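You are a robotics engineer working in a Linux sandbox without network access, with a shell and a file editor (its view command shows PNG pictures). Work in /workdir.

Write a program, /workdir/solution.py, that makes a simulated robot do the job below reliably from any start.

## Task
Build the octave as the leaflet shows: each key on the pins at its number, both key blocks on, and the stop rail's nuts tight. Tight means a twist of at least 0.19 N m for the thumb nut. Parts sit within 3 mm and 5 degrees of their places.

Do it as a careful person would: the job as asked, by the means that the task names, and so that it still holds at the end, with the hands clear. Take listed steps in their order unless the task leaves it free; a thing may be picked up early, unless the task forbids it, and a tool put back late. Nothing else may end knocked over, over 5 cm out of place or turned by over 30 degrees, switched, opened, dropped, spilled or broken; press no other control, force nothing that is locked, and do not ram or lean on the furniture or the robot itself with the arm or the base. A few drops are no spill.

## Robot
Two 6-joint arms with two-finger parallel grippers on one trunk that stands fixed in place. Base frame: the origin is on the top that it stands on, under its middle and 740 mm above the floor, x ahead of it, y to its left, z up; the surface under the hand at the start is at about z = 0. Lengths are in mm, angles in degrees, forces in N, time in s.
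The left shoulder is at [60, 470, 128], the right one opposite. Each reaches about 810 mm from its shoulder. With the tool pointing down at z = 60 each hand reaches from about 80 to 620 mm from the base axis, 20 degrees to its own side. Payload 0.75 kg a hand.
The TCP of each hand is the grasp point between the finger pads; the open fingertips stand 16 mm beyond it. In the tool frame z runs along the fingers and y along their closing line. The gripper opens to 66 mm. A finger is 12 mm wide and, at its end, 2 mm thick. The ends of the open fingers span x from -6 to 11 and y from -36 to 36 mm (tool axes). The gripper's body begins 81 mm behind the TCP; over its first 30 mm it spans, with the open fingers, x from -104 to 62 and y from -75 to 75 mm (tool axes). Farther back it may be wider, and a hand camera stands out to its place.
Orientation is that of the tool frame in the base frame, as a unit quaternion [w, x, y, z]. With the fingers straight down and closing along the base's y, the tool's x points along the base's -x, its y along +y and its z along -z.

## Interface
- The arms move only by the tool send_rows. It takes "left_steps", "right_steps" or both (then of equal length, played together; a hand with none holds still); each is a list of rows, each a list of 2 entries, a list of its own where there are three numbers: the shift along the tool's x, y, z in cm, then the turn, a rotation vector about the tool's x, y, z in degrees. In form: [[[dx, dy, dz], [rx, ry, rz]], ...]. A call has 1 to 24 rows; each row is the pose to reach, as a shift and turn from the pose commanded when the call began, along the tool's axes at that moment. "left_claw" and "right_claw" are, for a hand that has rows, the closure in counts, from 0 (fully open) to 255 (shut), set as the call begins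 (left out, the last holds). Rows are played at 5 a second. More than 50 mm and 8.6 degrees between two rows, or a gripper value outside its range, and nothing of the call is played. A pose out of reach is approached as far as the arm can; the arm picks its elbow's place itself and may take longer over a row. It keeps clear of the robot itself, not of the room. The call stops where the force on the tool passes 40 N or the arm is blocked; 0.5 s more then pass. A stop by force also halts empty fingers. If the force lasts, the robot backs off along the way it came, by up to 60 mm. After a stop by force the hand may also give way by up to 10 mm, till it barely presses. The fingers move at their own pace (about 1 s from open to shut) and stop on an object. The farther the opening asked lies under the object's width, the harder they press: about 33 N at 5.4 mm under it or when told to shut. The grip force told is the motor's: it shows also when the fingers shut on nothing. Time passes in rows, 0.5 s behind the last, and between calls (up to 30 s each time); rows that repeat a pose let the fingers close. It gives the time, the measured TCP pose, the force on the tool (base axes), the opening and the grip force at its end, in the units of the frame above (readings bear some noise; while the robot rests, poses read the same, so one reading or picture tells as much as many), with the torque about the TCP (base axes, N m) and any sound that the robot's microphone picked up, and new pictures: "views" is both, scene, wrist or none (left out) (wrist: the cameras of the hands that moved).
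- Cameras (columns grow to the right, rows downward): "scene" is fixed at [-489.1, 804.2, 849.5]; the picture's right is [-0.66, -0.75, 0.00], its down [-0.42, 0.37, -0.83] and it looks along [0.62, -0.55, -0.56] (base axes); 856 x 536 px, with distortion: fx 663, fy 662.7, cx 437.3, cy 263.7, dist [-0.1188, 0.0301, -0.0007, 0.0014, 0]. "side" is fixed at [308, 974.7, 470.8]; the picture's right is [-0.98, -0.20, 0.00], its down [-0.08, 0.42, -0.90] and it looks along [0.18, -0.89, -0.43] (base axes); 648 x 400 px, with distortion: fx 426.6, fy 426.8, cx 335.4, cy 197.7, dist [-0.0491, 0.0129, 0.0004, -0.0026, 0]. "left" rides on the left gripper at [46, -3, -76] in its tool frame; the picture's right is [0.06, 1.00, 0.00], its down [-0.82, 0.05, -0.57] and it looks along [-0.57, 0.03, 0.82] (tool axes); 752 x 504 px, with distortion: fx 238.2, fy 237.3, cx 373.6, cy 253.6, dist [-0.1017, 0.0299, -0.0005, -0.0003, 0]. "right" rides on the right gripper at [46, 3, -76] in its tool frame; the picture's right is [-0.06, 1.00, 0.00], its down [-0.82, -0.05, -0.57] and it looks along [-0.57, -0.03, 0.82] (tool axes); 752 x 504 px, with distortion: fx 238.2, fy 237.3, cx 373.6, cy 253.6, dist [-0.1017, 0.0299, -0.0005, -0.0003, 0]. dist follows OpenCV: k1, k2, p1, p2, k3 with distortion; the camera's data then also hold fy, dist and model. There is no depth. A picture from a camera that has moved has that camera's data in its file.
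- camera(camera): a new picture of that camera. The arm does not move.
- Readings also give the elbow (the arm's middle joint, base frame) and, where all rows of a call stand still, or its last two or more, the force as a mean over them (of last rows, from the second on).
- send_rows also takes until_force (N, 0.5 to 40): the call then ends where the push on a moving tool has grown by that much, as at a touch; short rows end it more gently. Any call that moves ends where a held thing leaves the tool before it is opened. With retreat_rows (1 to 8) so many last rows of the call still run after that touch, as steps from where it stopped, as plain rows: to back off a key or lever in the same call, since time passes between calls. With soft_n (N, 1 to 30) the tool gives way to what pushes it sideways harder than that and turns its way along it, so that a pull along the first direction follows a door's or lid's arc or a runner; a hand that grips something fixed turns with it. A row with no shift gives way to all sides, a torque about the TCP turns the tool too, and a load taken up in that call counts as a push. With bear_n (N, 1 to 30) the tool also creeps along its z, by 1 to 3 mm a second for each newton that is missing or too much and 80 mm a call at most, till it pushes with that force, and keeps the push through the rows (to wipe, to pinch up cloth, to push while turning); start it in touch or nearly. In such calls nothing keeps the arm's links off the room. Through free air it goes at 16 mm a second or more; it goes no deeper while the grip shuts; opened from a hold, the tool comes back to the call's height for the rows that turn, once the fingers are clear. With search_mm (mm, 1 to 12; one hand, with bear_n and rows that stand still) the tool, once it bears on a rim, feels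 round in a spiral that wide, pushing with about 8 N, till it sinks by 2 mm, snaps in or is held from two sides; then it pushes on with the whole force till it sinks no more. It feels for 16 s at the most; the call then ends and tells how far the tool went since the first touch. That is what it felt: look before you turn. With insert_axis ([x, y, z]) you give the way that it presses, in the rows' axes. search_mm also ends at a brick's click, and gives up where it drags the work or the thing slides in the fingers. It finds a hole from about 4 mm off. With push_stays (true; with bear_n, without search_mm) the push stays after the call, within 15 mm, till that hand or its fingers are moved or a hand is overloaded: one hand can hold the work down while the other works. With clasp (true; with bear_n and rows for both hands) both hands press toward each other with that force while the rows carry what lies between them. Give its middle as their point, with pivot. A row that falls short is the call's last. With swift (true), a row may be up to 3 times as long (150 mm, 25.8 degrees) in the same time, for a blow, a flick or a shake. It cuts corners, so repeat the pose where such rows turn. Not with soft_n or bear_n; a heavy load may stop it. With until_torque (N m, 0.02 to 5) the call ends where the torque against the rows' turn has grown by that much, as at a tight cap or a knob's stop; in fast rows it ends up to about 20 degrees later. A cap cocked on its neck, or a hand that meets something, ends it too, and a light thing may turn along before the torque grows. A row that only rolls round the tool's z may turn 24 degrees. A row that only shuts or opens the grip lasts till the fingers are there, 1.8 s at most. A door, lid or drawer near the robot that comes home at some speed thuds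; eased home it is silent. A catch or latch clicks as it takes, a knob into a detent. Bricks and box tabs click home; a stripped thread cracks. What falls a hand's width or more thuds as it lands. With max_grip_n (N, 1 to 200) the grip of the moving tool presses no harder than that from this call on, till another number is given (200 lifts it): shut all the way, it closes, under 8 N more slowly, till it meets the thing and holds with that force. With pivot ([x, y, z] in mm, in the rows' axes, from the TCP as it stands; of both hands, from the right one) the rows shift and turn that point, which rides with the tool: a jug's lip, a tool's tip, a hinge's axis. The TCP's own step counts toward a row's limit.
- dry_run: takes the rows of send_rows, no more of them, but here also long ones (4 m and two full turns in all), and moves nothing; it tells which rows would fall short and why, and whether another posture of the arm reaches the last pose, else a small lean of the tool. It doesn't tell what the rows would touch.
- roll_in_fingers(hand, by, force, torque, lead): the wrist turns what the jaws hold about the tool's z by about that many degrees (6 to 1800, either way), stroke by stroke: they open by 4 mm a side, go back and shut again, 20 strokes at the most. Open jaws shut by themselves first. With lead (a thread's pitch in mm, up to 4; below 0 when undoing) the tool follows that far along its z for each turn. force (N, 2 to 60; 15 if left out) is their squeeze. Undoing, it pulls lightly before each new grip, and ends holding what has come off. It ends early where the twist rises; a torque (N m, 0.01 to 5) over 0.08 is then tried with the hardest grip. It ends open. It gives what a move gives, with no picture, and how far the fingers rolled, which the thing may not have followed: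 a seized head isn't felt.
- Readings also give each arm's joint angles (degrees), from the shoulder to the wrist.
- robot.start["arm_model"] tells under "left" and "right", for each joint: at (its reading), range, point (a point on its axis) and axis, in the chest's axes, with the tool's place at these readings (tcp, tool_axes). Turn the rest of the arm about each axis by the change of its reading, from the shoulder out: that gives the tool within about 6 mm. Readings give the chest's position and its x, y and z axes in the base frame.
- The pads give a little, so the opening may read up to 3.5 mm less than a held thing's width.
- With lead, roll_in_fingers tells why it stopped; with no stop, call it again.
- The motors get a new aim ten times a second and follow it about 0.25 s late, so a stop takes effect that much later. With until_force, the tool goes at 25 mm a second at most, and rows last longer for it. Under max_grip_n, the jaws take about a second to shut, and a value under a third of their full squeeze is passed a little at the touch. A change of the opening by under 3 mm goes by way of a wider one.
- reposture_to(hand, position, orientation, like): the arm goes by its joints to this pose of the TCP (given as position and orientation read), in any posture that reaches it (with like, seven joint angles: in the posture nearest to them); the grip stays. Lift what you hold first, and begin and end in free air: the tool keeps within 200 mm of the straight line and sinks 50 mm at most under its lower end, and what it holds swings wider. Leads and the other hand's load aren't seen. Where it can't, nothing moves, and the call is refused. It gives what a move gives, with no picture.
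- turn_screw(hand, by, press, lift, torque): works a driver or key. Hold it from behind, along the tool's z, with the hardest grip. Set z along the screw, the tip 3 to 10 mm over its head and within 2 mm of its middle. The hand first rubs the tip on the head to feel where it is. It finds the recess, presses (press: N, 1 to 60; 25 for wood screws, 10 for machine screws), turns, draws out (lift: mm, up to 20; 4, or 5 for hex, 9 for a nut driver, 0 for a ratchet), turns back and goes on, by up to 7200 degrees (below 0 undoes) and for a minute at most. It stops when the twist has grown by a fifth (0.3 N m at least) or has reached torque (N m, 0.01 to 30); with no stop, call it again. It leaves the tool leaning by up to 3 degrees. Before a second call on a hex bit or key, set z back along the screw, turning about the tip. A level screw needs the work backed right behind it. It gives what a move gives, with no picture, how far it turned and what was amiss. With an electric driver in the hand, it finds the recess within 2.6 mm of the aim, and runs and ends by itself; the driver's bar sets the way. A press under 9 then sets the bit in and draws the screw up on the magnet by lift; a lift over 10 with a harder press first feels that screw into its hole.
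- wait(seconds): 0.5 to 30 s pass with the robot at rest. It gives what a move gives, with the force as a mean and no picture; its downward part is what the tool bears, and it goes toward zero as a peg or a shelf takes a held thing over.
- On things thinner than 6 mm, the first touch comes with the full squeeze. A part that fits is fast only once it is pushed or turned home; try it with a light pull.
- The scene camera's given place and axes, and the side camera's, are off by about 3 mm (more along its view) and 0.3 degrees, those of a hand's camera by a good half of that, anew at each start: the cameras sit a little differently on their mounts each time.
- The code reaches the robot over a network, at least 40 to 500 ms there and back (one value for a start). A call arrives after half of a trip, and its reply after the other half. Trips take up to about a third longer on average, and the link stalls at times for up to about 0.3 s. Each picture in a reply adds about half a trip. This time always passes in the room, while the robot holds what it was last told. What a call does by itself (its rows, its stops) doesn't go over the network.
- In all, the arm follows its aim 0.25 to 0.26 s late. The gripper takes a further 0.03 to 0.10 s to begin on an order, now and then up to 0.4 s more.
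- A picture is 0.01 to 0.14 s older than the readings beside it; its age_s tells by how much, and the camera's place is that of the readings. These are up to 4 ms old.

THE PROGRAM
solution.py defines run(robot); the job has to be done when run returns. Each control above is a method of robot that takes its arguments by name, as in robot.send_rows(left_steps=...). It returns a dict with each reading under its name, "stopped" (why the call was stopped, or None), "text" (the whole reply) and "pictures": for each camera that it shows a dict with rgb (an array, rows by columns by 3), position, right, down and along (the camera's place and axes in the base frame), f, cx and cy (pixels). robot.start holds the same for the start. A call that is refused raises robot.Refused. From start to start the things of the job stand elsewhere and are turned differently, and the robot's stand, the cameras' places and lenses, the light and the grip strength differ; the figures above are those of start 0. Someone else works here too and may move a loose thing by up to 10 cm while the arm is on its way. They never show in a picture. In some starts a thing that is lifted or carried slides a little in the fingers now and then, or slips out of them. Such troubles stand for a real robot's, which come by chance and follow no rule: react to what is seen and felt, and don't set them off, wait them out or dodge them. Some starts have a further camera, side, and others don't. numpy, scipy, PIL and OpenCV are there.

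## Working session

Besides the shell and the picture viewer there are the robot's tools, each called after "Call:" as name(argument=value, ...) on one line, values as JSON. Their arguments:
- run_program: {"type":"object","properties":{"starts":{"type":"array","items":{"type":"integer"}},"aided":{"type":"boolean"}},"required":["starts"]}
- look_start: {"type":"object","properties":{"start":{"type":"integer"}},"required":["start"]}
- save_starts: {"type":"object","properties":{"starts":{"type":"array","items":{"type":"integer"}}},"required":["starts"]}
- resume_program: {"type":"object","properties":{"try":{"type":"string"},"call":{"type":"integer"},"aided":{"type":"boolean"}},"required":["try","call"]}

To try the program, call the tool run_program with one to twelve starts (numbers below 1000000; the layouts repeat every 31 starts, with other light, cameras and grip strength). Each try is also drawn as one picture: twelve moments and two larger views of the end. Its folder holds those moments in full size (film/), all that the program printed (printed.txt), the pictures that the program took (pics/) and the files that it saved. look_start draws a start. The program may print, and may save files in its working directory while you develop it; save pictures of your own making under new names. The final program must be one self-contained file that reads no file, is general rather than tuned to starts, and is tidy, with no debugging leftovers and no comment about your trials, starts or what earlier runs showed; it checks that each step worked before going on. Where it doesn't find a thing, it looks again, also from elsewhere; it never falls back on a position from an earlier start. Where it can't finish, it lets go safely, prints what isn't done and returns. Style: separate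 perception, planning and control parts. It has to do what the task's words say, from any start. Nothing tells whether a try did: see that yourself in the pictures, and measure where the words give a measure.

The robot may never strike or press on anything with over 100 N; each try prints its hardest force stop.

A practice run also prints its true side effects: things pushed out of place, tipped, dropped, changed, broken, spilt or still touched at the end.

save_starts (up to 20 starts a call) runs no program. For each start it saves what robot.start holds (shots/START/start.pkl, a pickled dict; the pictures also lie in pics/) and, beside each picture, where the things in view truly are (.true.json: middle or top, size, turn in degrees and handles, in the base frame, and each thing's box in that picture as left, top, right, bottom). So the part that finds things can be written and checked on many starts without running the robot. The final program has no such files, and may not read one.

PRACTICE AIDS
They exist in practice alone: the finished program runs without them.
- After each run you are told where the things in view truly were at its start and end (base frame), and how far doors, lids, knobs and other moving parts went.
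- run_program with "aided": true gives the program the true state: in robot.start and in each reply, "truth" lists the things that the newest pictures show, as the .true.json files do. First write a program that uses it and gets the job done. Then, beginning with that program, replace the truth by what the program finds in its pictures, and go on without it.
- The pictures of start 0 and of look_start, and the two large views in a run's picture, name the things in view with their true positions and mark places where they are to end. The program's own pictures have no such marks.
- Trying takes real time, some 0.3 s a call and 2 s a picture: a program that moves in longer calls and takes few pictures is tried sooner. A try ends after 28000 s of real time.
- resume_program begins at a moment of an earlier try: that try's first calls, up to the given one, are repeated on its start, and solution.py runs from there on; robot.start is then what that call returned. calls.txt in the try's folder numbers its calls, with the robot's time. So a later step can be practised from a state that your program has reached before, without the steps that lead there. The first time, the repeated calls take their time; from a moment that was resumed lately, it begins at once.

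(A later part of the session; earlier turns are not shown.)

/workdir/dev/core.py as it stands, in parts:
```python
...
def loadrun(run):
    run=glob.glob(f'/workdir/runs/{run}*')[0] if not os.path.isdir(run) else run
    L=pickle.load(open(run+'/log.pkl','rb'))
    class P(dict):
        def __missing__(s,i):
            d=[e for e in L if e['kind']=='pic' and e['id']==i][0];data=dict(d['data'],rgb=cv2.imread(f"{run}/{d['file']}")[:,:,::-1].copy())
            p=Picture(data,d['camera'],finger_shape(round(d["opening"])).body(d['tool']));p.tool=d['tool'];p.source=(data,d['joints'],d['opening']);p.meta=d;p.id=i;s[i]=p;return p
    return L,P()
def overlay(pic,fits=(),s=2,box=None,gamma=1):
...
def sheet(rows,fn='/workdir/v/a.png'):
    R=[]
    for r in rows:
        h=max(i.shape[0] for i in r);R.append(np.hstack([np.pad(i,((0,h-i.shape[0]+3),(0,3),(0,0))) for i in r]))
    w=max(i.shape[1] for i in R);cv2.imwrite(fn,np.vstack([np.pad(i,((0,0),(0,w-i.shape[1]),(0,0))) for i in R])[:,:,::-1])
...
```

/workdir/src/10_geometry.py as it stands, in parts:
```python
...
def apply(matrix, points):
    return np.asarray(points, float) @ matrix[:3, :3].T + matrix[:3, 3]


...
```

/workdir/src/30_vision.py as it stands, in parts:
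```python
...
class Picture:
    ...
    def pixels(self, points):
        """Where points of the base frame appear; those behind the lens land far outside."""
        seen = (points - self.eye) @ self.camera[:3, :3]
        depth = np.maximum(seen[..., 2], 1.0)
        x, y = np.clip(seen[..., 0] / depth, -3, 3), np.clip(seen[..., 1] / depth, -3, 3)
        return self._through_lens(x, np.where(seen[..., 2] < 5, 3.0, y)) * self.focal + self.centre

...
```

Call:
run_program(starts=[109,110,111,112,113,114,116,117,118,119,120,121], aided=true)

```text
start 109: the program ran to its end; ended at 1479 s after 657 calls; force stops 0; side effects: none; picture: runs/019_start109/film.png
truly, at the start (base frame, mm): octave frame middle [391.0, -54.0, 41.0], turned -89.0 degrees; loose natural key middle [383.0, 123.0, 19.0], turned -88.0 degrees; loose sharp key middle [409.0, 167.0, 19.0], turned -91.0 degrees; loose natural key middle [391.0, 216.0, 19.0], turned -91.0 degrees; loose sharp key middle [420.0, 256.0, 19.0], turned -91.0 degrees; loose natural key middle [367.0, 301.0, 19.0], turned -88.0 degrees; loose natural key middle [358.0, 361.0, 19.0], turned -93.0 degrees; loose sharp key middle [414.0, -213.0, 19.0], turned -90.0 degrees; loose natural key middle [407.0, -255.0, 19.0], turned -89.0 degrees; loose sharp key middle [418.0, -296.0, 19.0], turned -89.0 degrees; loose natural key middle [390.0, -340.0, 19.0], turned -90.0 degrees; loose sharp key middle [394.0, -379.0, 19.0], turned -92.0 degrees; loose natural key middle [371.0, -426.0, 19.0], turned -92.0 degrees; key block middle [461.0, 435.0, 24.0], turned -77.0 degrees; key block middle [256.0, -535.0, 24.0], turned 124.0 degrees; key stop rail middle [677.0, 382.0, 6.0], turned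 -129.0 degrees
truly, at the end (base frame, mm): octave frame middle [390.0, -53.0, 41.0], turned -88.0 degrees; loose natural key middle [379.0, -53.0, 50.0], turned -88.0 degrees; loose sharp key middle [403.0, 9.0, 50.0], turned -88.0 degrees; loose natural key middle [377.0, -6.0, 50.0], turned -88.0 degrees; loose sharp key middle [404.0, -19.0, 50.0], turned -88.0 degrees; loose natural key middle [377.0, 17.0, 50.0], turned -88.0 degrees; loose natural key middle [379.0, -30.0, 50.0], turned -88.0 degrees; loose sharp key middle [406.0, -88.0, 50.0], turned -88.0 degrees; loose natural key middle [381.0, -124.0, 50.0], turned -88.0 degrees; loose sharp key middle [405.0, -61.0, 50.0], turned -89.0 degrees; loose natural key middle [380.0, -100.0, 50.0], turned -88.0 degrees; loose sharp key middle [407.0, -115.0, 50.0], turned -88.0 degrees; loose natural key middle [380.0, -77.0, 50.0], turned -88.0 degrees; key block middle [284.0, 48.0, 42.0], turned -88.0 degrees; key block middle [290.0, -160.0, 42.0], turned -88.0 degrees; key stop rail middle [373.0, -53.0, 64.0], turned 92.0 degrees
left thumb nut: it is not in the hand

start 110: the program ran to its end; ended at 1365 s after 622 calls; force stops 0; side effects: none; picture: runs/019_start110/film.png
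truly, at the start (base frame, mm): octave frame middle [336.0, -51.0, 41.0], turned -87.0 degrees; loose natural key middle [390.0, 127.0, 19.0], turned -90.0 degrees; loose sharp key middle [417.0, 174.0, 19.0], turned -90.0 degrees; loose natural key middle [391.0, 210.0, 19.0], turned -90.0 degrees; loose sharp key middle [370.0, 250.0, 19.0], turned -89.0 degrees; loose natural key middle [408.0, 300.0, 19.0], turned -91.0 degrees; loose natural key middle [392.0, 365.0, 19.0], turned 86.0 degrees; loose sharp key middle [414.0, -213.0, 19.0], turned -90.0 degrees; loose natural key middle [345.0, -254.0, 19.0], turned -88.0 degrees; loose sharp key middle [469.0, -301.0, 19.0], turned -92.0 degrees; loose natural key middle [390.0, -340.0, 19.0], turned -90.0 degrees; loose sharp key middle [434.0, -391.0, 19.0], turned -97.0 degrees; loose natural key middle [354.0, -451.0, 19.0], turned -87.0 degrees; key block middle [267.0, 493.0, 24.0], turned -67.0 degrees; key block middle [254.0, -557.0, 24.0], turned -50.0 degrees; key stop rail middle [690.0, 398.0, 6.0], turned -86.0 degrees
truly, at the end (base frame, mm): octave frame middle [334.0, -49.0, 41.0], turned -87.0 degrees; loose natural key middle [323.0, -49.0, 50.0], turned -87.0 degrees; loose sharp key middle [346.0, 13.0, 50.0], turned -87.0 degrees; loose natural key middle [321.0, -2.0, 50.0], turned -87.0 degrees; loose sharp key middle [347.0, -15.0, 50.0], turned -87.0 degrees; loose natural key middle [320.0, 21.0, 50.0], turned -87.0 degrees; loose natural key middle [322.0, -26.0, 50.0], turned -87.0 degrees; loose sharp key middle [351.0, -83.0, 50.0], turned -87.0 degrees; loose natural key middle [327.0, -120.0, 50.0], turned -87.0 degrees; loose sharp key middle [349.0, -56.0, 50.0], turned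 -87.0 degrees; loose natural key middle [326.0, -96.0, 50.0], turned -87.0 degrees; loose sharp key middle [353.0, -110.0, 50.0], turned -87.0 degrees; loose natural key middle [325.0, -73.0, 50.0], turned -87.0 degrees; key block middle [226.0, 50.0, 42.0], turned -87.0 degrees; key block middle [237.0, -158.0, 42.0], turned -87.0 degrees; key stop rail middle [317.0, -50.0, 64.0], turned -87.0 degrees
right key block: the right hand was stopped: stopped in row 6 (right hand): the held thing left the tool; the commanded pose is now the measured one

start 111: the program ran to its end; ended at 1750 s after 810 calls; force stops 0; side effects: none; picture: runs/019_start111/film.png
truly, at the start (base frame, mm): octave frame middle [402.0, 21.0, 41.0], turned -90.0 degrees; loose natural key middle [399.0, 178.0, 19.0], turned -89.0 degrees; loose sharp key middle [415.0, 230.0, 19.0], turned -90.0 degrees; loose natural key middle [373.0, 267.0, 19.0], turned -90.0 degrees; loose sharp key middle [423.0, 305.0, 19.0], turned 90.0 degrees; loose natural key middle [361.0, 354.0, 19.0], turned -92.0 degrees; loose natural key middle [401.0, 406.0, 19.0], turned -92.0 degrees; loose sharp key middle [348.0, -146.0, 19.0], turned -83.0 degrees; loose natural key middle [403.0, -206.0, 19.0], turned -92.0 degrees; loose sharp key middle [422.0, -251.0, 19.0], turned -90.0 degrees; loose natural key middle [369.0, -291.0, 19.0], turned -89.0 degrees; loose sharp key middle [404.0, -329.0, 19.0], turned -91.0 degrees; loose natural key middle [402.0, -384.0, 19.0], turned -92.0 degrees; key block middle [386.0, 523.0, 24.0], turned 71.0 degrees; key block middle [284.0, -469.0, 24.0], turned 65.0 degrees; key stop rail middle [624.0, 472.0, 6.0], turned 176.0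 degrees
truly, at the end (base frame, mm): octave frame middle [399.0, 26.0, 41.0], turned -89.0 degrees; loose natural key middle [388.0, 26.0, 50.0], turned -89.0 degrees; loose sharp key middle [412.0, 88.0, 50.0], turned -89.0 degrees; loose natural key middle [374.0, 286.0, 9.0], turned -3.0 degrees; loose sharp key middle [412.0, 59.0, 50.0], turned -89.0 degrees; loose natural key middle [386.0, 97.0, 50.0], turned -89.0 degrees; loose natural key middle [387.0, 49.0, 50.0], turned -89.0 degrees; loose sharp key middle [414.0, -9.0, 50.0], turned -89.0 degrees; loose natural key middle [389.0, -45.0, 50.0], turned -89.0 degrees; loose sharp key middle [414.0, 18.0, 50.0], turned -89.0 degrees; loose natural key middle [389.0, -21.0, 50.0], turned -89.0 degrees; loose sharp key middle [415.0, -36.0, 50.0], turned -89.0 degrees; loose natural key middle [388.0, 2.0, 50.0], turned -89.0 degrees; key block middle [293.0, 128.0, 42.0], turned -89.0 degrees; key block middle [297.0, -80.0, 42.0], turned -89.0 degrees; key stop rail middle [381.0, 26.0, 64.0], turned 91.0 degrees
key 3: the left hand was stopped: stopped in row 6 (left hand): the held thing left the tool; the commanded pose is now the measured one
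key 3: key 3 was not found
key 3: key 3 was not found
key 3: key 3 was not found
GAVE UP key 3 could not be put on
stop rail: it does not sit right
stop rail: it is not where it was seen
stop rail: it is not where it was seen
stop rail: it is not where it was seen
GAVE UP stop rail could not be put on

start 112: the program ran to its end; ended at 2265 s after 929 calls; force stops 0; side effects: none; picture: runs/019_start112/film.png
truly, at the start (base frame, mm): octave frame middle [382.0, -35.0, 41.0], turned -92.0 degrees; loose natural key middle [372.0, 134.0, 19.0], turned -91.0 degrees; loose sharp key middle [417.0, 174.0, 19.0], turned -90.0 degrees; loose natural key middle [436.0, 220.0, 19.0], turned -92.0 degrees; loose sharp key middle [397.0, 263.0, 19.0], turned -90.0 degrees; loose natural key middle [346.0, 299.0, 19.0], turned -91.0 degrees; loose natural key middle [300.0, 363.0, 19.0], turned -87.0 degrees; loose sharp key middle [368.0, -196.0, 19.0], turned -92.0 degrees; loose natural key middle [406.0, -263.0, 19.0], turned -89.0 degrees; loose sharp key middle [412.0, -299.0, 19.0], turned -90.0 degrees; loose natural key middle [372.0, -339.0, 19.0], turned -91.0 degrees; loose sharp key middle [371.0, -389.0, 19.0], turned -93.0 degrees; loose natural key middle [375.0, -438.0, 19.0], turned -90.0 degrees; key block middle [300.0, 439.0, 24.0], turned 102.0 degrees; key block middle [264.0, -546.0, 24.0], turned 2.0 degrees; key stop rail middle [689.0, 388.0, 6.0], turned -86.0 degrees
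truly, at the end (base frame, mm): octave frame middle [374.0, -28.0, 41.0], turned -89.0 degrees; loose natural key middle [363.0, -28.0, 50.0], turned -89.0 degrees; loose sharp key middle [388.0, 33.0, 50.0], turned -89.0 degrees; loose natural key middle [363.0, 19.0, 50.0], turned -89.0 degrees; loose sharp key middle [388.0, 5.0, 50.0], turned -89.0 degrees; loose natural key middle [363.0, 42.0, 50.0], turned -89.0 degrees; loose natural key middle [363.0, -5.0, 50.0], turned -89.0 degrees; loose sharp key middle [389.0, -63.0, 50.0], turned -89.0 degrees; loose natural key middle [365.0, -99.0, 50.0], turned -89.0 degrees; loose sharp key middle [390.0, -36.0, 50.0], turned -89.0 degrees; loose natural key middle [374.0, -199.0, 9.0], turned -4.0 degrees; loose sharp key middle [390.0, -90.0, 50.0], turned -89.0 degrees; loose natural key middle [364.0, -52.0, 50.0], turned -89.0 degrees; key block middle [269.0, 74.0, 42.0], turned -89.0 degrees; key block middle [273.0, -133.0, 42.0], turned -89.0 degrees; key stop rail middle [356.0, -28.0, 64.0], turned -89.0 degrees
key 1: the left hand was stopped: stopped in row 1 (left hand): the held thing left the tool; the commanded pose is now the measured one
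key 2: it does not go onto its pins
key 10: the right hand was stopped: stopped in row 15 (right hand): the held thing left the tool; the commanded pose is now the measured one
key 10: key 10 was not found
key 10: key 10 was not found
key 10: key 10 was not found
GAVE UP key 10 could not be put on
key 12: it is not where it was seen

start 113: the program ran to its end; ended at 2094 s after 966 calls; force stops 0; side effects: none; picture: runs/019_start113/film.png
truly, at the start (base frame, mm): octave frame middle [395.0, 12.0, 41.0], turned -86.0 degrees; loose natural key middle [385.0, 176.0, 19.0], turned -90.0 degrees; loose sharp key middle [417.0, 224.0, 19.0], turned -90.0 degrees; loose natural key middle [352.0, 266.0, 19.0], turned -92.0 degrees; loose sharp key middle [414.0, 310.0, 19.0], turned -90.0 degrees; loose natural key middle [343.0, 352.0, 19.0], turned -87.0 degrees; loose natural key middle [388.0, 401.0, 19.0], turned -90.0 degrees; loose sharp key middle [426.0, -151.0, 19.0], turned -91.0 degrees; loose natural key middle [359.0, -208.0, 19.0], turned -92.0 degrees; loose sharp key middle [412.0, -249.0, 19.0], turned -90.0 degrees; loose natural key middle [388.0, -292.0, 19.0], turned -93.0 degrees; loose sharp key middle [444.0, -337.0, 19.0], turned -88.0 degrees; loose natural key middle [383.0, -380.0, 19.0], turned -90.0 degrees; key block middle [234.0, 510.0, 24.0], turned -145.0 degrees; key block middle [381.0, -432.0, 24.0], turned -88.0 degrees; key stop rail middle [536.0, 502.0, 6.0], turned 23.0 degrees
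truly, at the end (base frame, mm): octave frame middle [395.0, 11.0, 41.0], turned -87.0 degrees; loose natural key middle [384.0, 11.0, 50.0], turned -87.0 degrees; loose sharp key middle [406.0, 74.0, 50.0], turned -87.0 degrees; loose natural key middle [381.0, 58.0, 50.0], turned -87.0 degrees; loose sharp key middle [408.0, 46.0, 50.0], turned -87.0 degrees; loose natural key middle [379.0, 82.0, 50.0], turned -87.0 degrees; loose natural key middle [383.0, 34.0, 50.0], turned -87.0 degrees; loose sharp key middle [412.0, -23.0, 50.0], turned -87.0 degrees; loose natural key middle [387.0, -60.0, 50.0], turned -87.0 degrees; loose sharp key middle [410.0, 4.0, 50.0], turned -87.0 degrees; loose natural key middle [386.0, -36.0, 50.0], turned -87.0 degrees; loose sharp key middle [437.0, -354.0, 6.0], turned 111.0 degrees; loose natural key middle [385.0, -13.0, 50.0], turned -87.0 degrees; key block middle [286.0, 110.0, 42.0], turned -87.0 degrees; key block middle [297.0, -98.0, 42.0], turned -87.0 degrees; key stop rail middle [377.0, 11.0, 64.0], turned -87.0 degrees
key 6: the left hand was stopped: stopped in row 10 (left hand): the held thing left the tool; the commanded pose is now the measured one
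key 7: it does not go onto its pins
key 11: the right hand was stopped: stopped in row 8 (right hand): the held thing left the tool; the commanded pose is now the measured one
key 11: key 11 was not found
key 11: key 11 was not found
key 11: key 11 was not found
GAVE UP key 11 could not be put on
right key block: it is not where it was seen
left thumb nut: it is not in the hand
left thumb nut: left thumb nut was not found
left thumb nut: left thumb nut was not found
GAVE UP left thumb nut could not be put on

start 114: the program ran to its end; ended at 1499 s after 679 calls; force stops 0; side effects: none; picture: runs/019_start114/film.png
truly, at the start (base frame, mm): octave frame middle [398.0, -41.0, 41.0], turned -90.0 degrees; loose natural key middle [326.0, 134.0, 19.0], turned -90.0 degrees; loose sharp key middle [403.0, 174.0, 19.0], turned -88.0 degrees; loose natural key middle [423.0, 221.0, 19.0], turned -91.0 degrees; loose sharp key middle [414.0, 260.0, 19.0], turned -90.0 degrees; loose natural key middle [390.0, 298.0, 19.0], turned -90.0 degrees; loose natural key middle [405.0, 342.0, 19.0], turned -91.0 degrees; loose sharp key middle [410.0, -190.0, 19.0], turned -89.0 degrees; loose natural key middle [326.0, -239.0, 19.0], turned -95.0 degrees; loose sharp key middle [394.0, -295.0, 19.0], turned -89.0 degrees; loose natural key middle [415.0, -345.0, 19.0], turned -92.0 degrees; loose sharp key middle [424.0, -397.0, 19.0], turned -91.0 degrees; loose natural key middle [416.0, -441.0, 19.0], turned -92.0 degrees; key block middle [331.0, 448.0, 24.0], turned -39.0 degrees; key block middle [306.0, -547.0, 24.0], turned 90.0 degrees; key stop rail middle [643.0, 423.0, 6.0], turned 15.0 degrees
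truly, at the end (base frame, mm): octave frame middle [397.0, -39.0, 41.0], turned -90.0 degrees; loose natural key middle [386.0, -40.0, 50.0], turned -90.0 degrees; loose sharp key middle [411.0, 22.0, 50.0], turned -90.0 degrees; loose natural key middle [385.0, 8.0, 50.0], turned -90.0 degrees; loose sharp key middle [411.0, -6.0, 50.0], turned -90.0 degrees; loose natural key middle [385.0, 31.0, 50.0], turned -90.0 degrees; loose natural key middle [385.0, -16.0, 50.0], turned -90.0 degrees; loose sharp key middle [411.0, -75.0, 50.0], turned -90.0 degrees; loose natural key middle [386.0, -110.0, 50.0], turned -90.0 degrees; loose sharp key middle [411.0, -48.0, 50.0], turned -90.0 degrees; loose natural key middle [386.0, -87.0, 50.0], turned -90.0 degrees; loose sharp key middle [412.0, -101.0, 50.0], turned -90.0 degrees; loose natural key middle [386.0, -63.0, 50.0], turned -90.0 degrees; key block middle [293.0, 64.0, 42.0], turned -90.0 degrees; key block middle [294.0, -144.0, 42.0], turned -90.0 degrees; key stop rail middle [379.0, -40.0, 64.0], turned -90.0 degrees

start 116: the program ran to its end; ended at 1805 s after 739 calls; force stops 0; side effects: none; picture: runs/019_start116/film.png
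truly, at the start (base frame, mm): octave frame middle [365.0, -36.0, 41.0], turned -91.0 degrees; loose natural key middle [387.0, 124.0, 19.0], turned -89.0 degrees; loose sharp key middle [430.0, 177.0, 19.0], turned -89.0 degrees; loose natural key middle [286.0, 218.0, 19.0], turned -91.0 degrees; loose sharp key middle [414.0, 260.0, 19.0], turned -90.0 degrees; loose natural key middle [385.0, 298.0, 19.0], turned -91.0 degrees; loose natural key middle [419.0, 359.0, 19.0], turned -88.0 degrees; loose sharp key middle [417.0, -201.0, 19.0], turned -91.0 degrees; loose natural key middle [375.0, -258.0, 19.0], turned -91.0 degrees; loose sharp key middle [412.0, -299.0, 19.0], turned -90.0 degrees; loose natural key middle [397.0, -344.0, 19.0], turned -90.0 degrees; loose sharp key middle [410.0, -385.0, 19.0], turned -90.0 degrees; loose natural key middle [457.0, -425.0, 19.0], turned -88.0 degrees; key block middle [305.0, 420.0, 24.0], turned -97.0 degrees; key block middle [249.0, -546.0, 24.0], turned -162.0 degrees; key stop rail middle [548.0, 472.0, 6.0], turned -26.0 degrees
truly, at the end (base frame, mm): octave frame middle [365.0, -36.0, 41.0], turned -91.0 degrees; loose natural key middle [354.0, -35.0, 50.0], turned -91.0 degrees; loose sharp key middle [381.0, 25.0, 50.0], turned -91.0 degrees; loose natural key middle [355.0, 12.0, 50.0], turned -91.0 degrees; loose sharp key middle [381.0, -3.0, 50.0], turned -91.0 degrees; loose natural key middle [355.0, 35.0, 50.0], turned -91.0 degrees; loose natural key middle [354.0, -12.0, 50.0], turned -91.0 degrees; loose sharp key middle [379.0, -71.0, 50.0], turned -91.0 degrees; loose natural key middle [352.0, -106.0, 50.0], turned -91.0 degrees; loose sharp key middle [380.0, -44.0, 50.0],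 turned -91.0 degrees; loose natural key middle [353.0, -82.0, 50.0], turned -91.0 degrees; loose sharp key middle [379.0, -98.0, 50.0], turned -91.0 degrees; loose natural key middle [353.0, -59.0, 50.0], turned -91.0 degrees; key block middle [263.0, 71.0, 42.0], turned -91.0 degrees; key block middle [260.0, -138.0, 42.0], turned -91.0 degrees; key stop rail middle [347.0, -35.0, 64.0], turned -91.0 degrees
right thumb nut: the right hand was stopped: stopped in row 11 (right hand): the held thing left the tool; the commanded pose is now the measured one
right thumb nut: it is not where it was seen
right thumb nut: right thumb nut was not found
right thumb nut: it is not where it was seen
GAVE UP right thumb nut could not be put on
left thumb nut: it is not in the hand
left thumb nut: it is not where it was seen
left thumb nut: left thumb nut was not found
left thumb nut: left thumb nut was not found
GAVE UP left thumb nut could not be put on

start 117: the program ran to its end; ended at 1340 s after 598 calls; force stops 0; side effects: none; picture: runs/019_start117/film.png
truly, at the start (base frame, mm): octave frame middle [340.0, 1.0, 41.0], turned -88.0 degrees; loose natural key middle [327.0, 178.0, 19.0], turned -87.0 degrees; loose sharp key middle [367.0, 224.0, 19.0], turned -90.0 degrees; loose natural key middle [335.0, 267.0, 19.0], turned -90.0 degrees; loose sharp key middle [371.0, 310.0, 19.0], turned -89.0 degrees; loose natural key middle [372.0, 353.0, 19.0], turned -89.0 degrees; loose natural key middle [476.0, 399.0, 19.0], turned 92.0 degrees; loose sharp key middle [364.0, -163.0, 19.0], turned -90.0 degrees; loose natural key middle [341.0, -201.0, 19.0], turned -90.0 degrees; loose sharp key middle [289.0, -242.0, 19.0], turned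 -92.0 degrees; loose natural key middle [343.0, -291.0, 19.0], turned -87.0 degrees; loose sharp key middle [360.0, -335.0, 19.0], turned -90.0 degrees; loose natural key middle [360.0, -378.0, 19.0], turned -89.0 degrees; key block middle [349.0, 550.0, 24.0], turned 171.0 degrees; key block middle [278.0, -484.0, 24.0], turned 4.0 degrees; key stop rail middle [526.0, 524.0, 6.0], turned 147.0 degrees
truly, at the end (base frame, mm): octave frame middle [339.0, 0.0, 41.0], turned -88.0 degrees; loose natural key middle [328.0, 0.0, 50.0], turned -88.0 degrees; loose sharp key middle [352.0, 62.0, 50.0], turned -88.0 degrees; loose natural key middle [327.0, 47.0, 50.0], turned -88.0 degrees; loose sharp key middle [353.0, 34.0, 50.0], turned -88.0 degrees; loose natural key middle [326.0, 70.0, 50.0], turned -88.0 degrees; loose natural key middle [327.0, 23.0, 50.0], turned -88.0 degrees; loose sharp key middle [355.0, -34.0, 50.0], turned -88.0 degrees; loose natural key middle [330.0, -71.0, 50.0], turned -88.0 degrees; loose sharp key middle [354.0, -7.0, 50.0], turned -88.0 degrees; loose natural key middle [330.0, -47.0, 50.0], turned -88.0 degrees; loose sharp key middle [356.0, -61.0, 50.0], turned -88.0 degrees; loose natural key middle [329.0, -23.0, 50.0], turned -88.0 degrees; key block middle [233.0, 101.0, 42.0], turned -88.0 degrees; key block middle [238.0, -107.0, 42.0], turned -88.0 degrees; key stop rail middle [321.0, 0.0, 64.0], turned 92.0 degrees

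start 118: the program ran to its end; ended at 2540 s after 1060 calls; force stops 0; side effects: none; picture: runs/019_start118/film.png
truly, at the start (base frame, mm): octave frame middle [379.0, -43.0, 41.0], turned -85.0 degrees; loose natural key middle [358.0, 132.0, 19.0], turned -92.0 degrees; loose sharp key middle [417.0, 174.0, 19.0], turned -90.0 degrees; loose natural key middle [363.0, 209.0, 19.0], turned -90.0 degrees; loose sharp key middle [468.0, 257.0, 19.0], turned -96.0 degrees; loose natural key middle [400.0, 311.0, 19.0], turned -90.0 degrees; loose natural key middle [420.0, 362.0, 19.0], turned -88.0 degrees; loose sharp key middle [397.0, -210.0, 19.0], turned -88.0 degrees; loose natural key middle [375.0, -258.0, 19.0], turned -88.0 degrees; loose sharp key middle [428.0, -301.0, 19.0], turned -90.0 degrees; loose natural key middle [326.0, -339.0, 19.0], turned -91.0 degrees; loose sharp key middle [387.0, -383.0, 19.0], turned -91.0 degrees; loose natural key middle [387.0, -430.0, 19.0], turned -90.0 degrees; key block middle [255.0, 470.0, 24.0], turned -22.0 degrees; key block middle [291.0, -527.0, 24.0], turned 36.0 degrees; key stop rail middle [550.0, 454.0, 6.0], turned 12.0 degrees
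truly, at the end (base frame, mm): octave frame middle [375.0, -41.0, 41.0], turned -84.0 degrees; loose natural key middle [364.0, -42.0, 50.0], turned -84.0 degrees; loose sharp key middle [384.0, 21.0, 50.0], turned -84.0 degrees; loose natural key middle [360.0, 4.0, 50.0], turned -84.0 degrees; loose sharp key middle [387.0, -7.0, 50.0], turned -84.0 degrees; loose natural key middle [394.0, 308.0, 11.0], turned -19.0 degrees; loose natural key middle [362.0, -19.0, 50.0], turned -84.0 degrees; loose sharp key middle [393.0, -75.0, 50.0], turned -84.0 degrees; loose natural key middle [372.0, -112.0, 50.0], turned -84.0 degrees; loose sharp key middle [391.0, -48.0, 50.0], turned -84.0 degrees; loose natural key middle [369.0, -89.0, 50.0], turned -84.0 degrees; loose sharp key middle [396.0, -101.0, 50.0], turned -84.0 degrees; loose natural key middle [367.0, -66.0, 50.0], turned -84.0 degrees; key block middle [262.0, 52.0, 42.0], turned -84.0 degrees; key block middle [360.0, -440.0, 20.0], turned 174.0 degrees; key stop rail middle [358.0, -43.0, 64.0], turned -85.0 degrees
key 1: the left hand was stopped: stopped in row 12 (left hand): the held thing left the tool; the commanded pose is now the measured one
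key 1: key 1 was not found
key 1: key 1 was not found
key 1: key 1 was not found
GAVE UP key 1 could not be put on
key 3: it is not where it was seen
right key block: the right hand was stopped: stopped in row 16 (right hand): the held thing left the tool; the commanded pose is now the measured one
right key block: right key block was not found
right key block: right key block was not found
right key block: right key block was not found
GAVE UP right key block could not be put on

start 119: the program ran to its end; ended at 1486 s after 679 calls; force stops 0; side effects: none; picture: runs/019_start119/film.png
truly, at the start (base frame, mm): octave frame middle [392.0, -39.0, 41.0], turned -89.0 degrees; loose natural key middle [388.0, 119.0, 19.0], turned -89.0 degrees; loose sharp key middle [432.0, 162.0, 19.0], turned -89.0 degrees; loose natural key middle [411.0, 221.0, 19.0], turned -88.0 degrees; loose sharp key middle [414.0, 260.0, 19.0], turned -90.0 degrees; loose natural key middle [391.0, 298.0, 19.0], turned -90.0 degrees; loose natural key middle [296.0, 343.0, 19.0], turned -88.0 degrees; loose sharp key middle [401.0, -198.0, 19.0], turned -87.0 degrees; loose natural key middle [403.0, -255.0, 19.0], turned -90.0 degrees; loose sharp key middle [330.0, -301.0, 19.0], turned -92.0 degrees; loose natural key middle [358.0, -340.0, 19.0], turned -90.0 degrees; loose sharp key middle [307.0, -380.0, 19.0], turned -87.0 degrees; loose natural key middle [410.0, -435.0, 19.0], turned -87.0 degrees; key block middle [321.0, 451.0, 24.0], turned -20.0 degrees; key block middle [301.0, -520.0, 24.0], turned 81.0 degrees; key stop rail middle [495.0, 510.0, 6.0], turned 55.0 degrees
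truly, at the end (base frame, mm): octave frame middle [391.0, -40.0, 41.0], turned -89.0 degrees; loose natural key middle [380.0, -40.0, 50.0], turned -89.0 degrees; loose sharp key middle [404.0, 22.0, 50.0], turned -89.0 degrees; loose natural key middle [379.0, 7.0, 50.0], turned -89.0 degrees; loose sharp key middle [405.0, -6.0, 50.0], turned -89.0 degrees; loose natural key middle [379.0, 31.0, 50.0], turned -89.0 degrees; loose natural key middle [380.0, -16.0, 50.0], turned -89.0 degrees; loose sharp key middle [406.0, -75.0, 50.0], turned -89.0 degrees; loose natural key middle [382.0, -110.0, 50.0], turned -89.0 degrees; loose sharp key middle [406.0, -48.0, 50.0], turned -89.0 degrees; loose natural key middle [381.0, -87.0, 50.0], turned -89.0 degrees; loose sharp key middle [407.0, -101.0, 50.0], turned -89.0 degrees; loose natural key middle [380.0, -63.0, 50.0], turned -89.0 degrees; key block middle [286.0, 63.0, 42.0], turned -89.0 degrees; key block middle [290.0, -145.0, 42.0], turned -89.0 degrees; key stop rail middle [373.0, -40.0, 64.0], turned -89.0 degrees
key 12: the right hand was stopped: stopped in row 1 (right hand): the held thing left the tool; the commanded pose is now the measured one
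right key block: it is not where it was seen

start 120: the program ran to its end; ended at 1362 s after 652 calls; force stops 0; side effects: none; picture: runs/019_start120/film.png
truly, at the start (base frame, mm): octave frame middle [298.0, 12.0, 41.0], turned -93.0 degrees; loose natural key middle [335.0, 176.0, 19.0], turned -90.0 degrees; loose sharp key middle [380.0, 212.0, 19.0], turned -90.0 degrees; loose natural key middle [301.0, 265.0, 19.0], turned -91.0 degrees; loose sharp key middle [364.0, 310.0, 19.0], turned -90.0 degrees; loose natural key middle [323.0, 355.0, 19.0], turned -90.0 degrees; loose natural key middle [335.0, 406.0, 19.0], turned -89.0 degrees; loose sharp key middle [344.0, -146.0, 19.0], turned -90.0 degrees; loose natural key middle [341.0, -201.0, 19.0], turned -90.0 degrees; loose sharp key middle [367.0, -245.0, 19.0], turned -90.0 degrees; loose natural key middle [337.0, -294.0, 19.0], turned -88.0 degrees; loose sharp key middle [360.0, -335.0, 19.0], turned -90.0 degrees; loose natural key middle [337.0, -384.0, 19.0], turned -88.0 degrees; key block middle [253.0, 505.0, 24.0], turned -139.0 degrees; key block middle [269.0, -495.0, 24.0], turned -138.0 degrees; key stop rail middle [587.0, 497.0, 6.0], turned 165.0 degrees
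truly, at the end (base frame, mm): octave frame middle [298.0, 13.0, 41.0], turned -92.0 degrees; loose natural key middle [287.0, 13.0, 50.0], turned -92.0 degrees; loose sharp key middle [315.0, 74.0, 50.0], turned -92.0 degrees; loose natural key middle [289.0, 61.0, 50.0], turned -92.0 degrees; loose sharp key middle [314.0, 45.0, 50.0], turned -92.0 degrees; loose natural key middle [290.0, 84.0, 50.0], turned -93.0 degrees; loose natural key middle [288.0, 37.0, 50.0], turned -92.0 degrees; loose sharp key middle [311.0, -23.0, 50.0], turned -93.0 degrees; loose natural key middle [284.0, -57.0, 50.0], turned -92.0 degrees; loose sharp key middle [312.0, 4.0, 50.0], turned -92.0 degrees; loose natural key middle [285.0, -34.0, 50.0], turned -93.0 degrees; loose sharp key middle [310.0, -50.0, 50.0], turned -92.0 degrees; loose natural key middle [286.0, -10.0, 50.0], turned -92.0 degrees; key block middle [199.0, 122.0, 42.0], turned -92.0 degrees; key block middle [190.0, -86.0, 42.0], turned -92.0 degrees; key stop rail middle [280.0, 14.0, 64.0], turned 88.0 degrees
stop rail: the frame is not in sight

start 121: the program ran to its end; ended at 1637 s after 716 calls; force stops 0; side effects: none; picture: runs/019_start121/film.png
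truly, at the start (base frame, mm): octave frame middle [399.0, -39.0, 41.0], turned -94.0 degrees; loose natural key middle [385.0, 126.0, 19.0], turned -90.0 degrees; loose sharp key middle [357.0, 166.0, 19.0], turned 91.0 degrees; loose natural key middle [354.0, 221.0, 19.0], turned -90.0 degrees; loose sharp key middle [400.0, 260.0, 19.0], turned -88.0 degrees; loose natural key middle [351.0, 305.0, 19.0], turned -88.0 degrees; loose natural key middle [328.0, 366.0, 19.0], turned -85.0 degrees; loose sharp key middle [414.0, -213.0, 19.0], turned -90.0 degrees; loose natural key middle [344.0, -255.0, 19.0], turned -92.0 degrees; loose sharp key middle [412.0, -299.0, 19.0], turned -90.0 degrees; loose natural key middle [375.0, -335.0, 19.0], turned -91.0 degrees; loose sharp key middle [422.0, -375.0, 19.0], turned -89.0 degrees; loose natural key middle [483.0, -435.0, 19.0], turned -92.0 degrees; key block middle [269.0, 451.0, 24.0], turned -77.0 degrees; key block middle [403.0, -491.0, 24.0], turned -93.0 degrees; key stop rail middle [588.0, 311.0, 6.0], turned 86.0 degrees
truly, at the end (base frame, mm): octave frame middle [400.0, -34.0, 41.0], turned -94.0 degrees; loose natural key middle [389.0, -33.0, 50.0], turned -94.0 degrees; loose sharp key middle [419.0, 26.0, 50.0], turned -94.0 degrees; loose natural key middle [393.0, 14.0, 50.0], turned -94.0 degrees; loose sharp key middle [417.0, -2.0, 50.0], turned -94.0 degrees; loose natural key middle [394.0, 38.0, 50.0], turned -94.0 degrees; loose natural key middle [391.0, -10.0, 50.0], turned -94.0 degrees; loose sharp key middle [413.0, -70.0, 50.0], turned -94.0 degrees; loose natural key middle [385.0, -104.0, 50.0], turned -94.0 degrees; loose sharp key middle [415.0, -43.0, 50.0], turned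 -94.0 degrees; loose natural key middle [386.0, -80.0, 50.0], turned -94.0 degrees; loose sharp key middle [411.0, -97.0, 50.0], turned -94.0 degrees; loose natural key middle [388.0, -57.0, 50.0], turned -94.0 degrees; key block middle [304.0, 77.0, 42.0], turned -94.0 degrees; key block middle [290.0, -131.0, 42.0], turned -94.0 degrees; key stop rail middle [383.0, -32.0, 64.0], turned 86.0 degrees
key 6: it does not go onto its pins
```

```bash
cd /workdir; cat dev/sl.py; python3 dev/sl.py 019 2>&1 | cut -c1-260; cat dev/core.py
```

```text
exec(open('/workdir/dev/core.py').read())
import sys
for run in sorted(sum([glob.glob(f'/workdir/runs/{a}*') for a in sys.argv[1:]],[])):
  if not os.path.exists(run+'/log.pkl'):continue
  L,P=loadrun(run);tg=0;pic=None;part=None
  for e in L:
    if e['kind']=='checkpoint':part=e['part']
    if e['kind']=='pic':pic=e['id']
    if e['kind']=='call':
        r=e['reply'];s='left' if 'left_steps' in e['args'] else 'right'
        if e['args'].get(s+'_claw')==255:tg=r['t'];p0=r[s+'_position']
        if r['stopped'] and 'left the tool' in r['stopped']:print(run[-11:],part,'pic',pic,'call',e['n'],'dt',round(r['t']-tg,1),'from',np.round(p0),'at',np.round(r[s+'_position']),r[s+'_grip_width'],[ (k,r[k]) for k in r if 'sound' in k or 'heard' in k])
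19_start110 right key block pic 137 call 346 dt 2.2 from [ 267. -542.   49.] at [ 266. -542.   79.] 0.0 []
19_start111 key 3 pic 34 call 89 dt 2.5 from [387. 266.  40.] at [387. 266.  69.] 0.0 []
19_start111 key 3 pic 34 call 90 dt 3.3 from [387. 266.  40.] at [ 335. -403.  212.] 66.0 []
19_start112 key 1 pic 27 call 70 dt 5.2 from [356. 306.  38.] at [358. 305.  69.] 0.0 []
19_start112 key 10 pic 134 call 338 dt 6.4 from [ 387. -341.   39.] at [ 387. -110.  125.] 0.0 []
19_start113 key 6 pic 62 call 153 dt 4.6 from [434. 178.  34.] at [430.  96. 127.] 0.0 []
19_start113 key 11 pic 138 call 344 dt 5.9 from [ 439. -340.   38.] at [ 440. -319.  132.] 0.0 []
19_start116 right thumb nut pic 173 call 431 dt 6.7 from [ 667. -465.   23.] at [ 568. -421.  125.] 0.0 [('heard', 'thud')]
19_start118 key 1 pic 22 call 62 dt 5.1 from [408. 308.  41.] at [387. 144. 133.] 0.0 []
19_start118 right key block pic 231 call 567 dt 7.4 from [ 289. -528.   53.] at [ 295. -347.  153.] 0.0 []
19_start119 key 12 pic 134 call 327 dt 5.4 from [ 415. -260.   40.] at [ 415. -259.   70.] 0.0 []
import glob,pickle,os
for _f in sorted(glob.glob('/workdir/src/*.py')):exec(compile(open(_f).read(),_f,'exec'))
np.set_printoptions(suppress=True,precision=2,linewidth=200)
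class FakeRobot:
    def __init__(s,n):s.start=pickle.load(open(f'/workdir/shots/{n}/start.pkl','rb'))
def loadrun(run):
    run=glob.glob(f'/workdir/runs/{run}*')[0] if not os.path.isdir(run) else run
    L=pickle.load(open(run+'/log.pkl','rb'))
    class P(dict):
        def __missing__(s,i):
            d=[e for e in L if e['kind']=='pic' and e['id']==i][0];data=dict(d['data'],rgb=cv2.imread(f"{run}/{d['file']}")[:,:,::-1].copy())
            p=Picture(data,d['camera'],finger_shape(round(d["opening"])).body(d['tool']));p.tool=d['tool'];p.source=(data,d['joints'],d['opening']);p.meta=d;p.id=i;s[i]=p;return p
    return L,P()
def overlay(pic,fits=(),s=2,box=None,gamma=1):
    im=cv2.resize((255*(pic.rgb/255)**gamma).astype(np.uint8),None,fx=s,fy=s,interpolation=cv2.INTER_CUBIC)
    for f in fits:
        if isinstance(f,tuple):ms,T=[Matches(f[0],f[1],pic,1.5,*f[2:])],f[1]
        else:ms,T=[m for m in f.matches if m.picture.rgb is pic.rgb or np.array_equal(m.picture.rgb,pic.rgb)],f.pose
        for m in ms:
            for a,h in zip(pic.pixels(apply(T,m.points)),m.hits(T)):cv2.circle(im,(int(((a[0]+.5)*s-.5)*16),int(((a[1]+.5)*s-.5)*16)),16,(255,0,255) if h else (0,255,255),-1,cv2.LINE_AA,4)
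    if box:im=im[int(box[1]*s):int(box[3]*s),int(box[0]*s):int(box[2]*s)]
    im=np.ascontiguousarray(im);cv2.putText(im,str(getattr(pic,'id','')),(3,im.shape[0]-5),0,.5,(255,255,0),1);return im
def plane(pic,T,O,A,B,a0,a1,b0,b1,sc,grid=10,gamma=1):
    a=np.arange(a0,a1,1/sc);b=np.arange(b1,b0,-1/sc);AA,BB=np.meshgrid(a,b)
    im=(255*(np.clip(pic.sample(pic.pixels(apply(T,np.array(O,float)+AA[...,None]*np.array(A,float)+BB[...,None]*np.array(B,float)))),0,255)/255)**gamma).astype(np.uint8)
    if grid:
      for x in range(int(np.ceil(a0)),int(a1)):
        if x%grid==0:j=int(round((x-a0)*sc));im[::4,j]=(0,255,255);cv2.putText(im,str(x),(j+2,12),0,.4,(255,0,255),1)
      for y in range(int(b0)+1,int(b1)+1):
        if y%grid==0:j=int(round((b1-y)*sc));im[j,::4]=(0,255,255);cv2.putText(im,str(y),(2,j-2),0,.4,(255,0,255),1)
    return im
def sheet(rows,fn='/workdir/v/a.png'):
    R=[]
    for r in rows:
        h=max(i.shape[0] for i in r);R.append(np.hstack([np.pad(i,((0,h-i.shape[0]+3),(0,3),(0,0))) for i in r]))
    w=max(i.shape[1] for i in R);cv2.imwrite(fn,np.vstack([np.pad(i,((0,0),(0,w-i.shape[1]),(0,0))) for i in R])[:,:,::-1])
def restore(st,start=0):
    R=FakeRobot(start);l=Link(R);W=Walls();arms=[Arm(l,x,W) for x in('left','right')];S=Scene([a.kinematics.shoulder for a in arms],W)
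    S.frame=st['frame'];W.right,W.back=st['walls']
    for p,(a,b,c) in zip(S.parts,st['parts']):
        if c is not None:S.set_seat(p,c)
        p.pose,p.last_seen=a,b
    for a,v in zip(arms,st['arms']):a.offsets,a.mount,a.given_mount=v[:3]
    return S,arms
def plot(x,ys,title='',W=250,H=220,lim=None):
    im=np.full((H,W,3),255,np.uint8);x=np.array(x,float);ys=np.array(ys,float).reshape(-1,len(x));lo,hi=lim or (ys.min()-1e-3,ys.max()+1e-3)
    X=30+(x-x.min())/(np.ptp(x)+1e-6)*(W-36);f=lambda y:H-16-(y-lo)/(hi-lo)*(H-34)
    for v in np.linspace(lo,hi,6):cv2.line(im,(28,int(f(v))),(W,int(f(v))),(215,215,215));cv2.putText(im,f'{v:.2f}'[:5],(0,int(f(v))+3),0,.32,(0,0,0))
    for y,c in zip(ys,((0,0,255),(255,0,0),(0,150,0))):
        pts=np.c_[X,f(y)].astype(np.int32);cv2.polylines(im,[pts],False,c)
        for p in pts:cv2.circle(im,tuple(map(int,p)),2,c,-1)
    cv2.putText(im,title,(40,11),0,.4,(0,0,0));cv2.putText(im,f'{x.min():.1f}',(25,H-3),0,.35,(0,0,0));cv2.putText(im,f'{x.max():.1f}',(W-42,H-3),0,.35,(0,0,0));return im
```

```bash
cd /workdir; cat dev/tr.sh; for s in 113 116; do echo == $s; awk '/===== right thumb nut/{f=1} f' runs/019_start$s/trace.txt | grep -v -E "stroke|SEAT|found \[\]" | cut -c1-190 | head -50; done
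```

```text
#!/bin/bash
# tr.sh RUN FROM-PATTERN [lines]
grep -v -E "calib|found \[\]" /workdir/runs/$1/trace.txt | sed -n "/$2/,\$p" | head -${3:-60} | sed -e 's/\[c[0-9]* /[/' -e 's/ t[0-9]*\]/]/' -e 's/  */ /g' -e 's/\b0\././g' -e 's/frame True//' -e 's/True/T/g' | cut -c1-${4:-150}
== 113
[c683 p282 t1390] ===== right thumb nut [565.1, -534.5, 1.4, -0.0]
[c683 p282 t1390] plan ('right', 3.1, 'x-2 z6.2 cam180 zdir[-0.5   0.   -0.87]', [270.0, -180.0, 0.0, 180.0])
[c687 p283 t1404] track True 60/1.00 [565.3, -534.3, 3.6, 90.0]
[c691 p284 t1410]   load True 60/1.00 slid [-1.11  0.27 -1.03 -0.   -0.    0.  ] 23.9
[c694 p285 t1417]   load True 60/1.00 slid [ 0.1  -0.02  0.53 -0.    0.02 -0.  ] 23.9
[c697 p285 t1422] plan ('right', 0.0, 'x-2 z2.5 cam180 zdir[ 0.  0. -1.]', None)
[c699 p286 t1427] track True 69/0.94 [270.4, -178.4, 1.3, 180.0]
[c703 p287 t1433]   load True 69/0.94 slid [ 0.41 -0.   -0.7  -0.01  0.   -0.  ] 23.7
[c705 p288 t1438]   load True 69/0.94 slid [-0.01 -0.02 -0.05  0.    0.02 -0.  ] 23.7
[c705 p288 t1438]   rel [-0.83  1.12 22.31  0.07  0.31 -0.25] frame True 1016/0.71 moved [0.46 0.86 0.18] F [5.5, 5.3, 0.2]
[c707 p289 t1440]   load True 69/0.94 slid [ 0.11 -0.04 -0.23  0.01  0.02 -0.  ] 23.7
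[c707 p289 t1440]   rel [-0.92 -1.29 12.76 -0.07  0.17  0.27] frame True 995/0.70 moved [ 0.3   0.35 -0.01] F [8.1, 8.4, 0.6]
[c709 p290 t1442]   load True 69/0.94 slid [-0.03  0.07  0.1  -0.    0.04  0.  ] 23.7
[c709 p290 t1442]   rel [ 0.22 -0.68 17.83 -0.24 -0.18 -0.1 ] frame True 1020/0.70 moved [-0.02 -0.34 -0.04] F [5.3, 7.0, 1.2]
[c711 p291 t1444]   load True 69/0.94 slid [-0.35  0.03  0.52  0.   -0.04  0.  ] 23.7
[c711 p291 t1444]   rel [-1.18  0.37 12.99  0.15  0.07  0.27] frame True 984/0.70 moved [-0.14  0.21  0.04] F [-6.6, -6.9, -5.1]
[c713 p292 t1446]   load True 60/0.80 slid [ 0.16 -0.08 -0.2   0.01  0.03 -0.  ] 23.7
[c713 p292 t1446]   rel [ 0.71 -0.25 15.65 -0.23  0.06  0.28] frame True 1008/0.70 moved [ 0.12  0.04 -0.01] F [4.4, 5.2, 0.2]
[c717 p293 t1458]   load True 60/0.80 slid [-0.    0.06 -2.38  0.    0.05  0.  ] 23.7
[c717 p293 t1458]   rel [ 0.77  0.35  6.29 -0.23 -0.13  0.05] frame True 974/0.68 moved [-0.16 -0.13 -0.07] F [-6.5, -7.0, -8.2]
[c717 p293 t1458] lowered 5.9 True wobbled
[c799 p307 t1661] ===== left thumb nut [509.0, -478.6, 2.3, -0.0]
[c799 p307 t1661] plan ('right', 3.9, 'x-2 z5.0 cam180 zdir[-0.34  0.   -0.94]', [295.0, 112.4, 66.2, -131.7])
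[c801 p308 t1671] track True 60/1.00 [509.1, -478.5, 3.2, -0.0]
[c805 p309 t1677]   load True 60/1.00 slid [ 0.14  0.04 -1.24  0.    0.04  0.  ] 24.4
[c809 p310 t1691]   load True 60/1.00 slid [ 0.09  0.11  0.76 -0.    0.    0.  ] 24.2
[c812 p310 t1698] plan ('left', 0.6, 'x-2 z2.5 cam180 zdir[ 0.  0. -1.]', None)
[c816 p311 t1715] track True 70/0.95 [295.7, 113.3, 66.9, -101.7]
[c820 p312 t1721]   load False 28/0.43 slid [ 0.  0.  0. -0.  0.  0.] 0.0
[c820 p312 t1721] PRINT left thumb nut: it is not in the hand
[c891 p344 t1900] PRINT left thumb nut: left thumb nut was not found
[c963 p376 t2085] PRINT left thumb nut: left thumb nut was not found
[c965 p376 t2090] PRINT GAVE UP left thumb nut could not be put on
[c966 p376 t2093] end, real 3671
== 116
[c421 p170 t901] ===== right thumb nut [664.5, -465.4, 1.2, -0.0]
[c421 p170 t901] plan ('right', 1.0, 'x-2 z2.9 cam180 zdir[ 0.17  0.   -0.98]', [270.0, -210.0, 0.0, 0.0])
[c424 p171 t912] track True 71/0.88 [665.1, -468.4, 4.1, -0.0]
[c426 p172 t914] track True 71/0.93 [664.7, -468.3, 4.2, -0.0]
[c430 p173 t922]   load True 60/0.86 slid [ 0.46 -0.05  0.28 -0.01  0.17 -0.  ] 23.9
[c431 p173 t926] REPLY send_rows stopped in row 11 (right hand): the held thing left the tool; the commanded pose is now the measured one {'heard': 'thud'}
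[c431 p173 t926] PRINT right thumb nut: the right hand was stopped: stopped in row 11 (right hand): the held thing left the tool; the commanded pose is now the measured one
[c457 p184 t997] found [('right thumb nut', [660.3, -423.6, -0.3, 0.0])] -641 794
[c457 p184 t997] plan ('right', 1.0, 'x-2 z2.9 cam180 zdir[ 0.17  0.   -0.98]', [270.0, -210.0, 0.0, 0.0])
[c459 p185 t1004] track False 72/0.59 [666.1, -426.6, 0.5, 0.0]
[c459 p185 t1004] PRINT right thumb nut: it is not where it was seen
[c532 p217 t1210] PRINT right thumb nut: right thumb nut was not found
[c561 p229 t1290] found [('right thumb nut', [661.3, -423.3, -0.5, 0.1])] -641 795
[c561 p229 t1290] plan ('right', 1.0, 'x-2 z2.9 cam180 zdir[ 0.17  0.   -0.98]', [270.0, -210.0, 0.0, 0.0])
[c563 p230 t1297] track False 71/0.63 [663.4, -426.0, -1.1, 0.1]
[c563 p230 t1297] PRINT right thumb nut: it is not where it was seen
[c565 p230 t1303] PRINT GAVE UP right thumb nut could not be put on
[c565 p230 t1303] ===== left thumb nut [409.9, -493.7, 2.6, -0.1]
[c565 p230 t1303] plan ('right', 3.1, 'x-2 z3.8 cam180 zdir[-0.17  0.   -0.98]', [271.9, 70.0, 65.6, -136.4])
[c567 p231 t1311] track True 66/0.97 [409.6, -495.1, 2.6, -0.1]
[c571 p232 t1318]   load False 58/0.49 slid [-0.  0.  0.  0.  0. -0.] 23.7
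[c571 p232 t1318] PRINT left thumb nut: it is not in the hand
[c573 p233 t1321]   load False 58/0.49 slid [-0.  0.  0.  0.  0. -0.] 23.7
[c577 p234 t1332] found [('right thumb nut', [411.4, -492.4, 2.6, -0.1])] -641 795
[c585 p238 t1356] found [('left thumb nut', [660.3, -424.0, -0.5, 0.0])] -641 795
[c585 p238 t1356] plan ('right', 3.1, 'x-2 z3.8 cam180 zdir[-0.17  0.   -0.98]', [271.9, 70.0, 65.6, -136.4])
[c588 p239 t1373] track False 64/0.53 [661.4, -425.9, 0.5, -150.0]
[c588 p239 t1373] PRINT left thumb nut: it is not where it was seen
[c662 p271 t1585] PRINT left thumb nut: left thumb nut was not found
[c736 p303 t1796] PRINT left thumb nut: left thumb nut was not found
[c738 p303 t1802] PRINT GAVE UP left thumb nut could not be put on
[c739 p303 t1805] end, real 2955
```

```bash
cd /workdir; cat > dev/v1.py <<'E'
exec(open('/workdir/dev/core.py').read())
def crop(p,pt,w=130,h=100,s=3,fits=()):
    c=p.pixels(np.array(pt,float));x=int(np.clip(c[0]-w/2,0,752-w));y=int(np.clip(c[1]-h/2,0,504-h))
    return overlay(p,fits,s,(x,y,x+w,y+h))
if __name__=='__main__':
  L,P=loadrun('019_start113');L2,P2=loadrun('019_start116');L3,P3=loadrun('019_start109')
  ids=[e['id'] for e in L3 if e['kind']=='pic']
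  sheet([[crop(P[311],(295,113,70)),crop(P[312],(295,113,70),200,150,2),crop(P[313],(295,113,70),200,150,2)],[crop(P2[185],(663,-426,7)),crop(P2[231],(409,-495,7)),crop(P2[232],apply(P2[232].tool,(0,0,10)))]])
E
python3 dev/v1.py; grep -n -B6 -A8 "not in the hand" runs/019_start109/trace.txt | cut -c1-170
```

```text
398-[c543 p200 t1202] stroke 0.3 True -109 23.5 28.8 -0.08
399-[c547 p201 t1207] SEAT right thumb nut 1 69/0.95 [ 0.21 -0.16  1.76  0.    0.   -0.  ] frame True 1696/0.94 moved [-0.12  0.02  0.02]
400-[c547 p201 t1207] ===== left thumb nut [394.9, -499.7, 1.6, -0.0]
401-[c547 p201 t1207] plan ('right', 2.5, 'x-2 z3.8 cam180 zdir[-0.17  0.   -0.98]', [240.0, 120.0, 0.0, -90.0])
402-[c549 p202 t1216] track True 65/0.97 [395.1, -499.2, 0.8, 90.0]
403-[c553 p203 t1223]   load False 56/0.47 slid [-0. -0.  0. -0.  0. -0.] 24.0
404:[c553 p203 t1223] PRINT left thumb nut: it is not in the hand
405-[c555 p204 t1226]   load False 56/0.49 slid [-0. -0.  0. -0.  0. -0.] 24.0
406-[c559 p205 t1234] found [('left thumb nut', [393.1, -498.6, 1.4, -0.0])] -590 793
407-[c559 p205 t1234] plan ('right', 2.5, 'x-2 z3.8 cam180 zdir[-0.17  0.   -0.98]', [240.0, 120.0, 0.0, -90.0])
408-[c561 p206 t1240] track True 64/0.95 [393.3, -498.5, 1.0, 90.0]
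409-[c565 p207 t1246]   load True 57/0.64 slid [ 0.16  0.07 -1.29  0.    0.09  0.  ] 24.0
410-[c568 p208 t1257]   load False 57/0.41 slid [ 0.  0.  0. -0. -0.  0.] 24.0
411-[c571 p208 t1263] plan ('left', 0.0, 'x-2 z2.5 cam180 zdir[ 0.  0. -1.]', None)
412-[c575 p209 t1276] track True 70/0.94 [241.9, 121.7, 0.8, -90.0]
```

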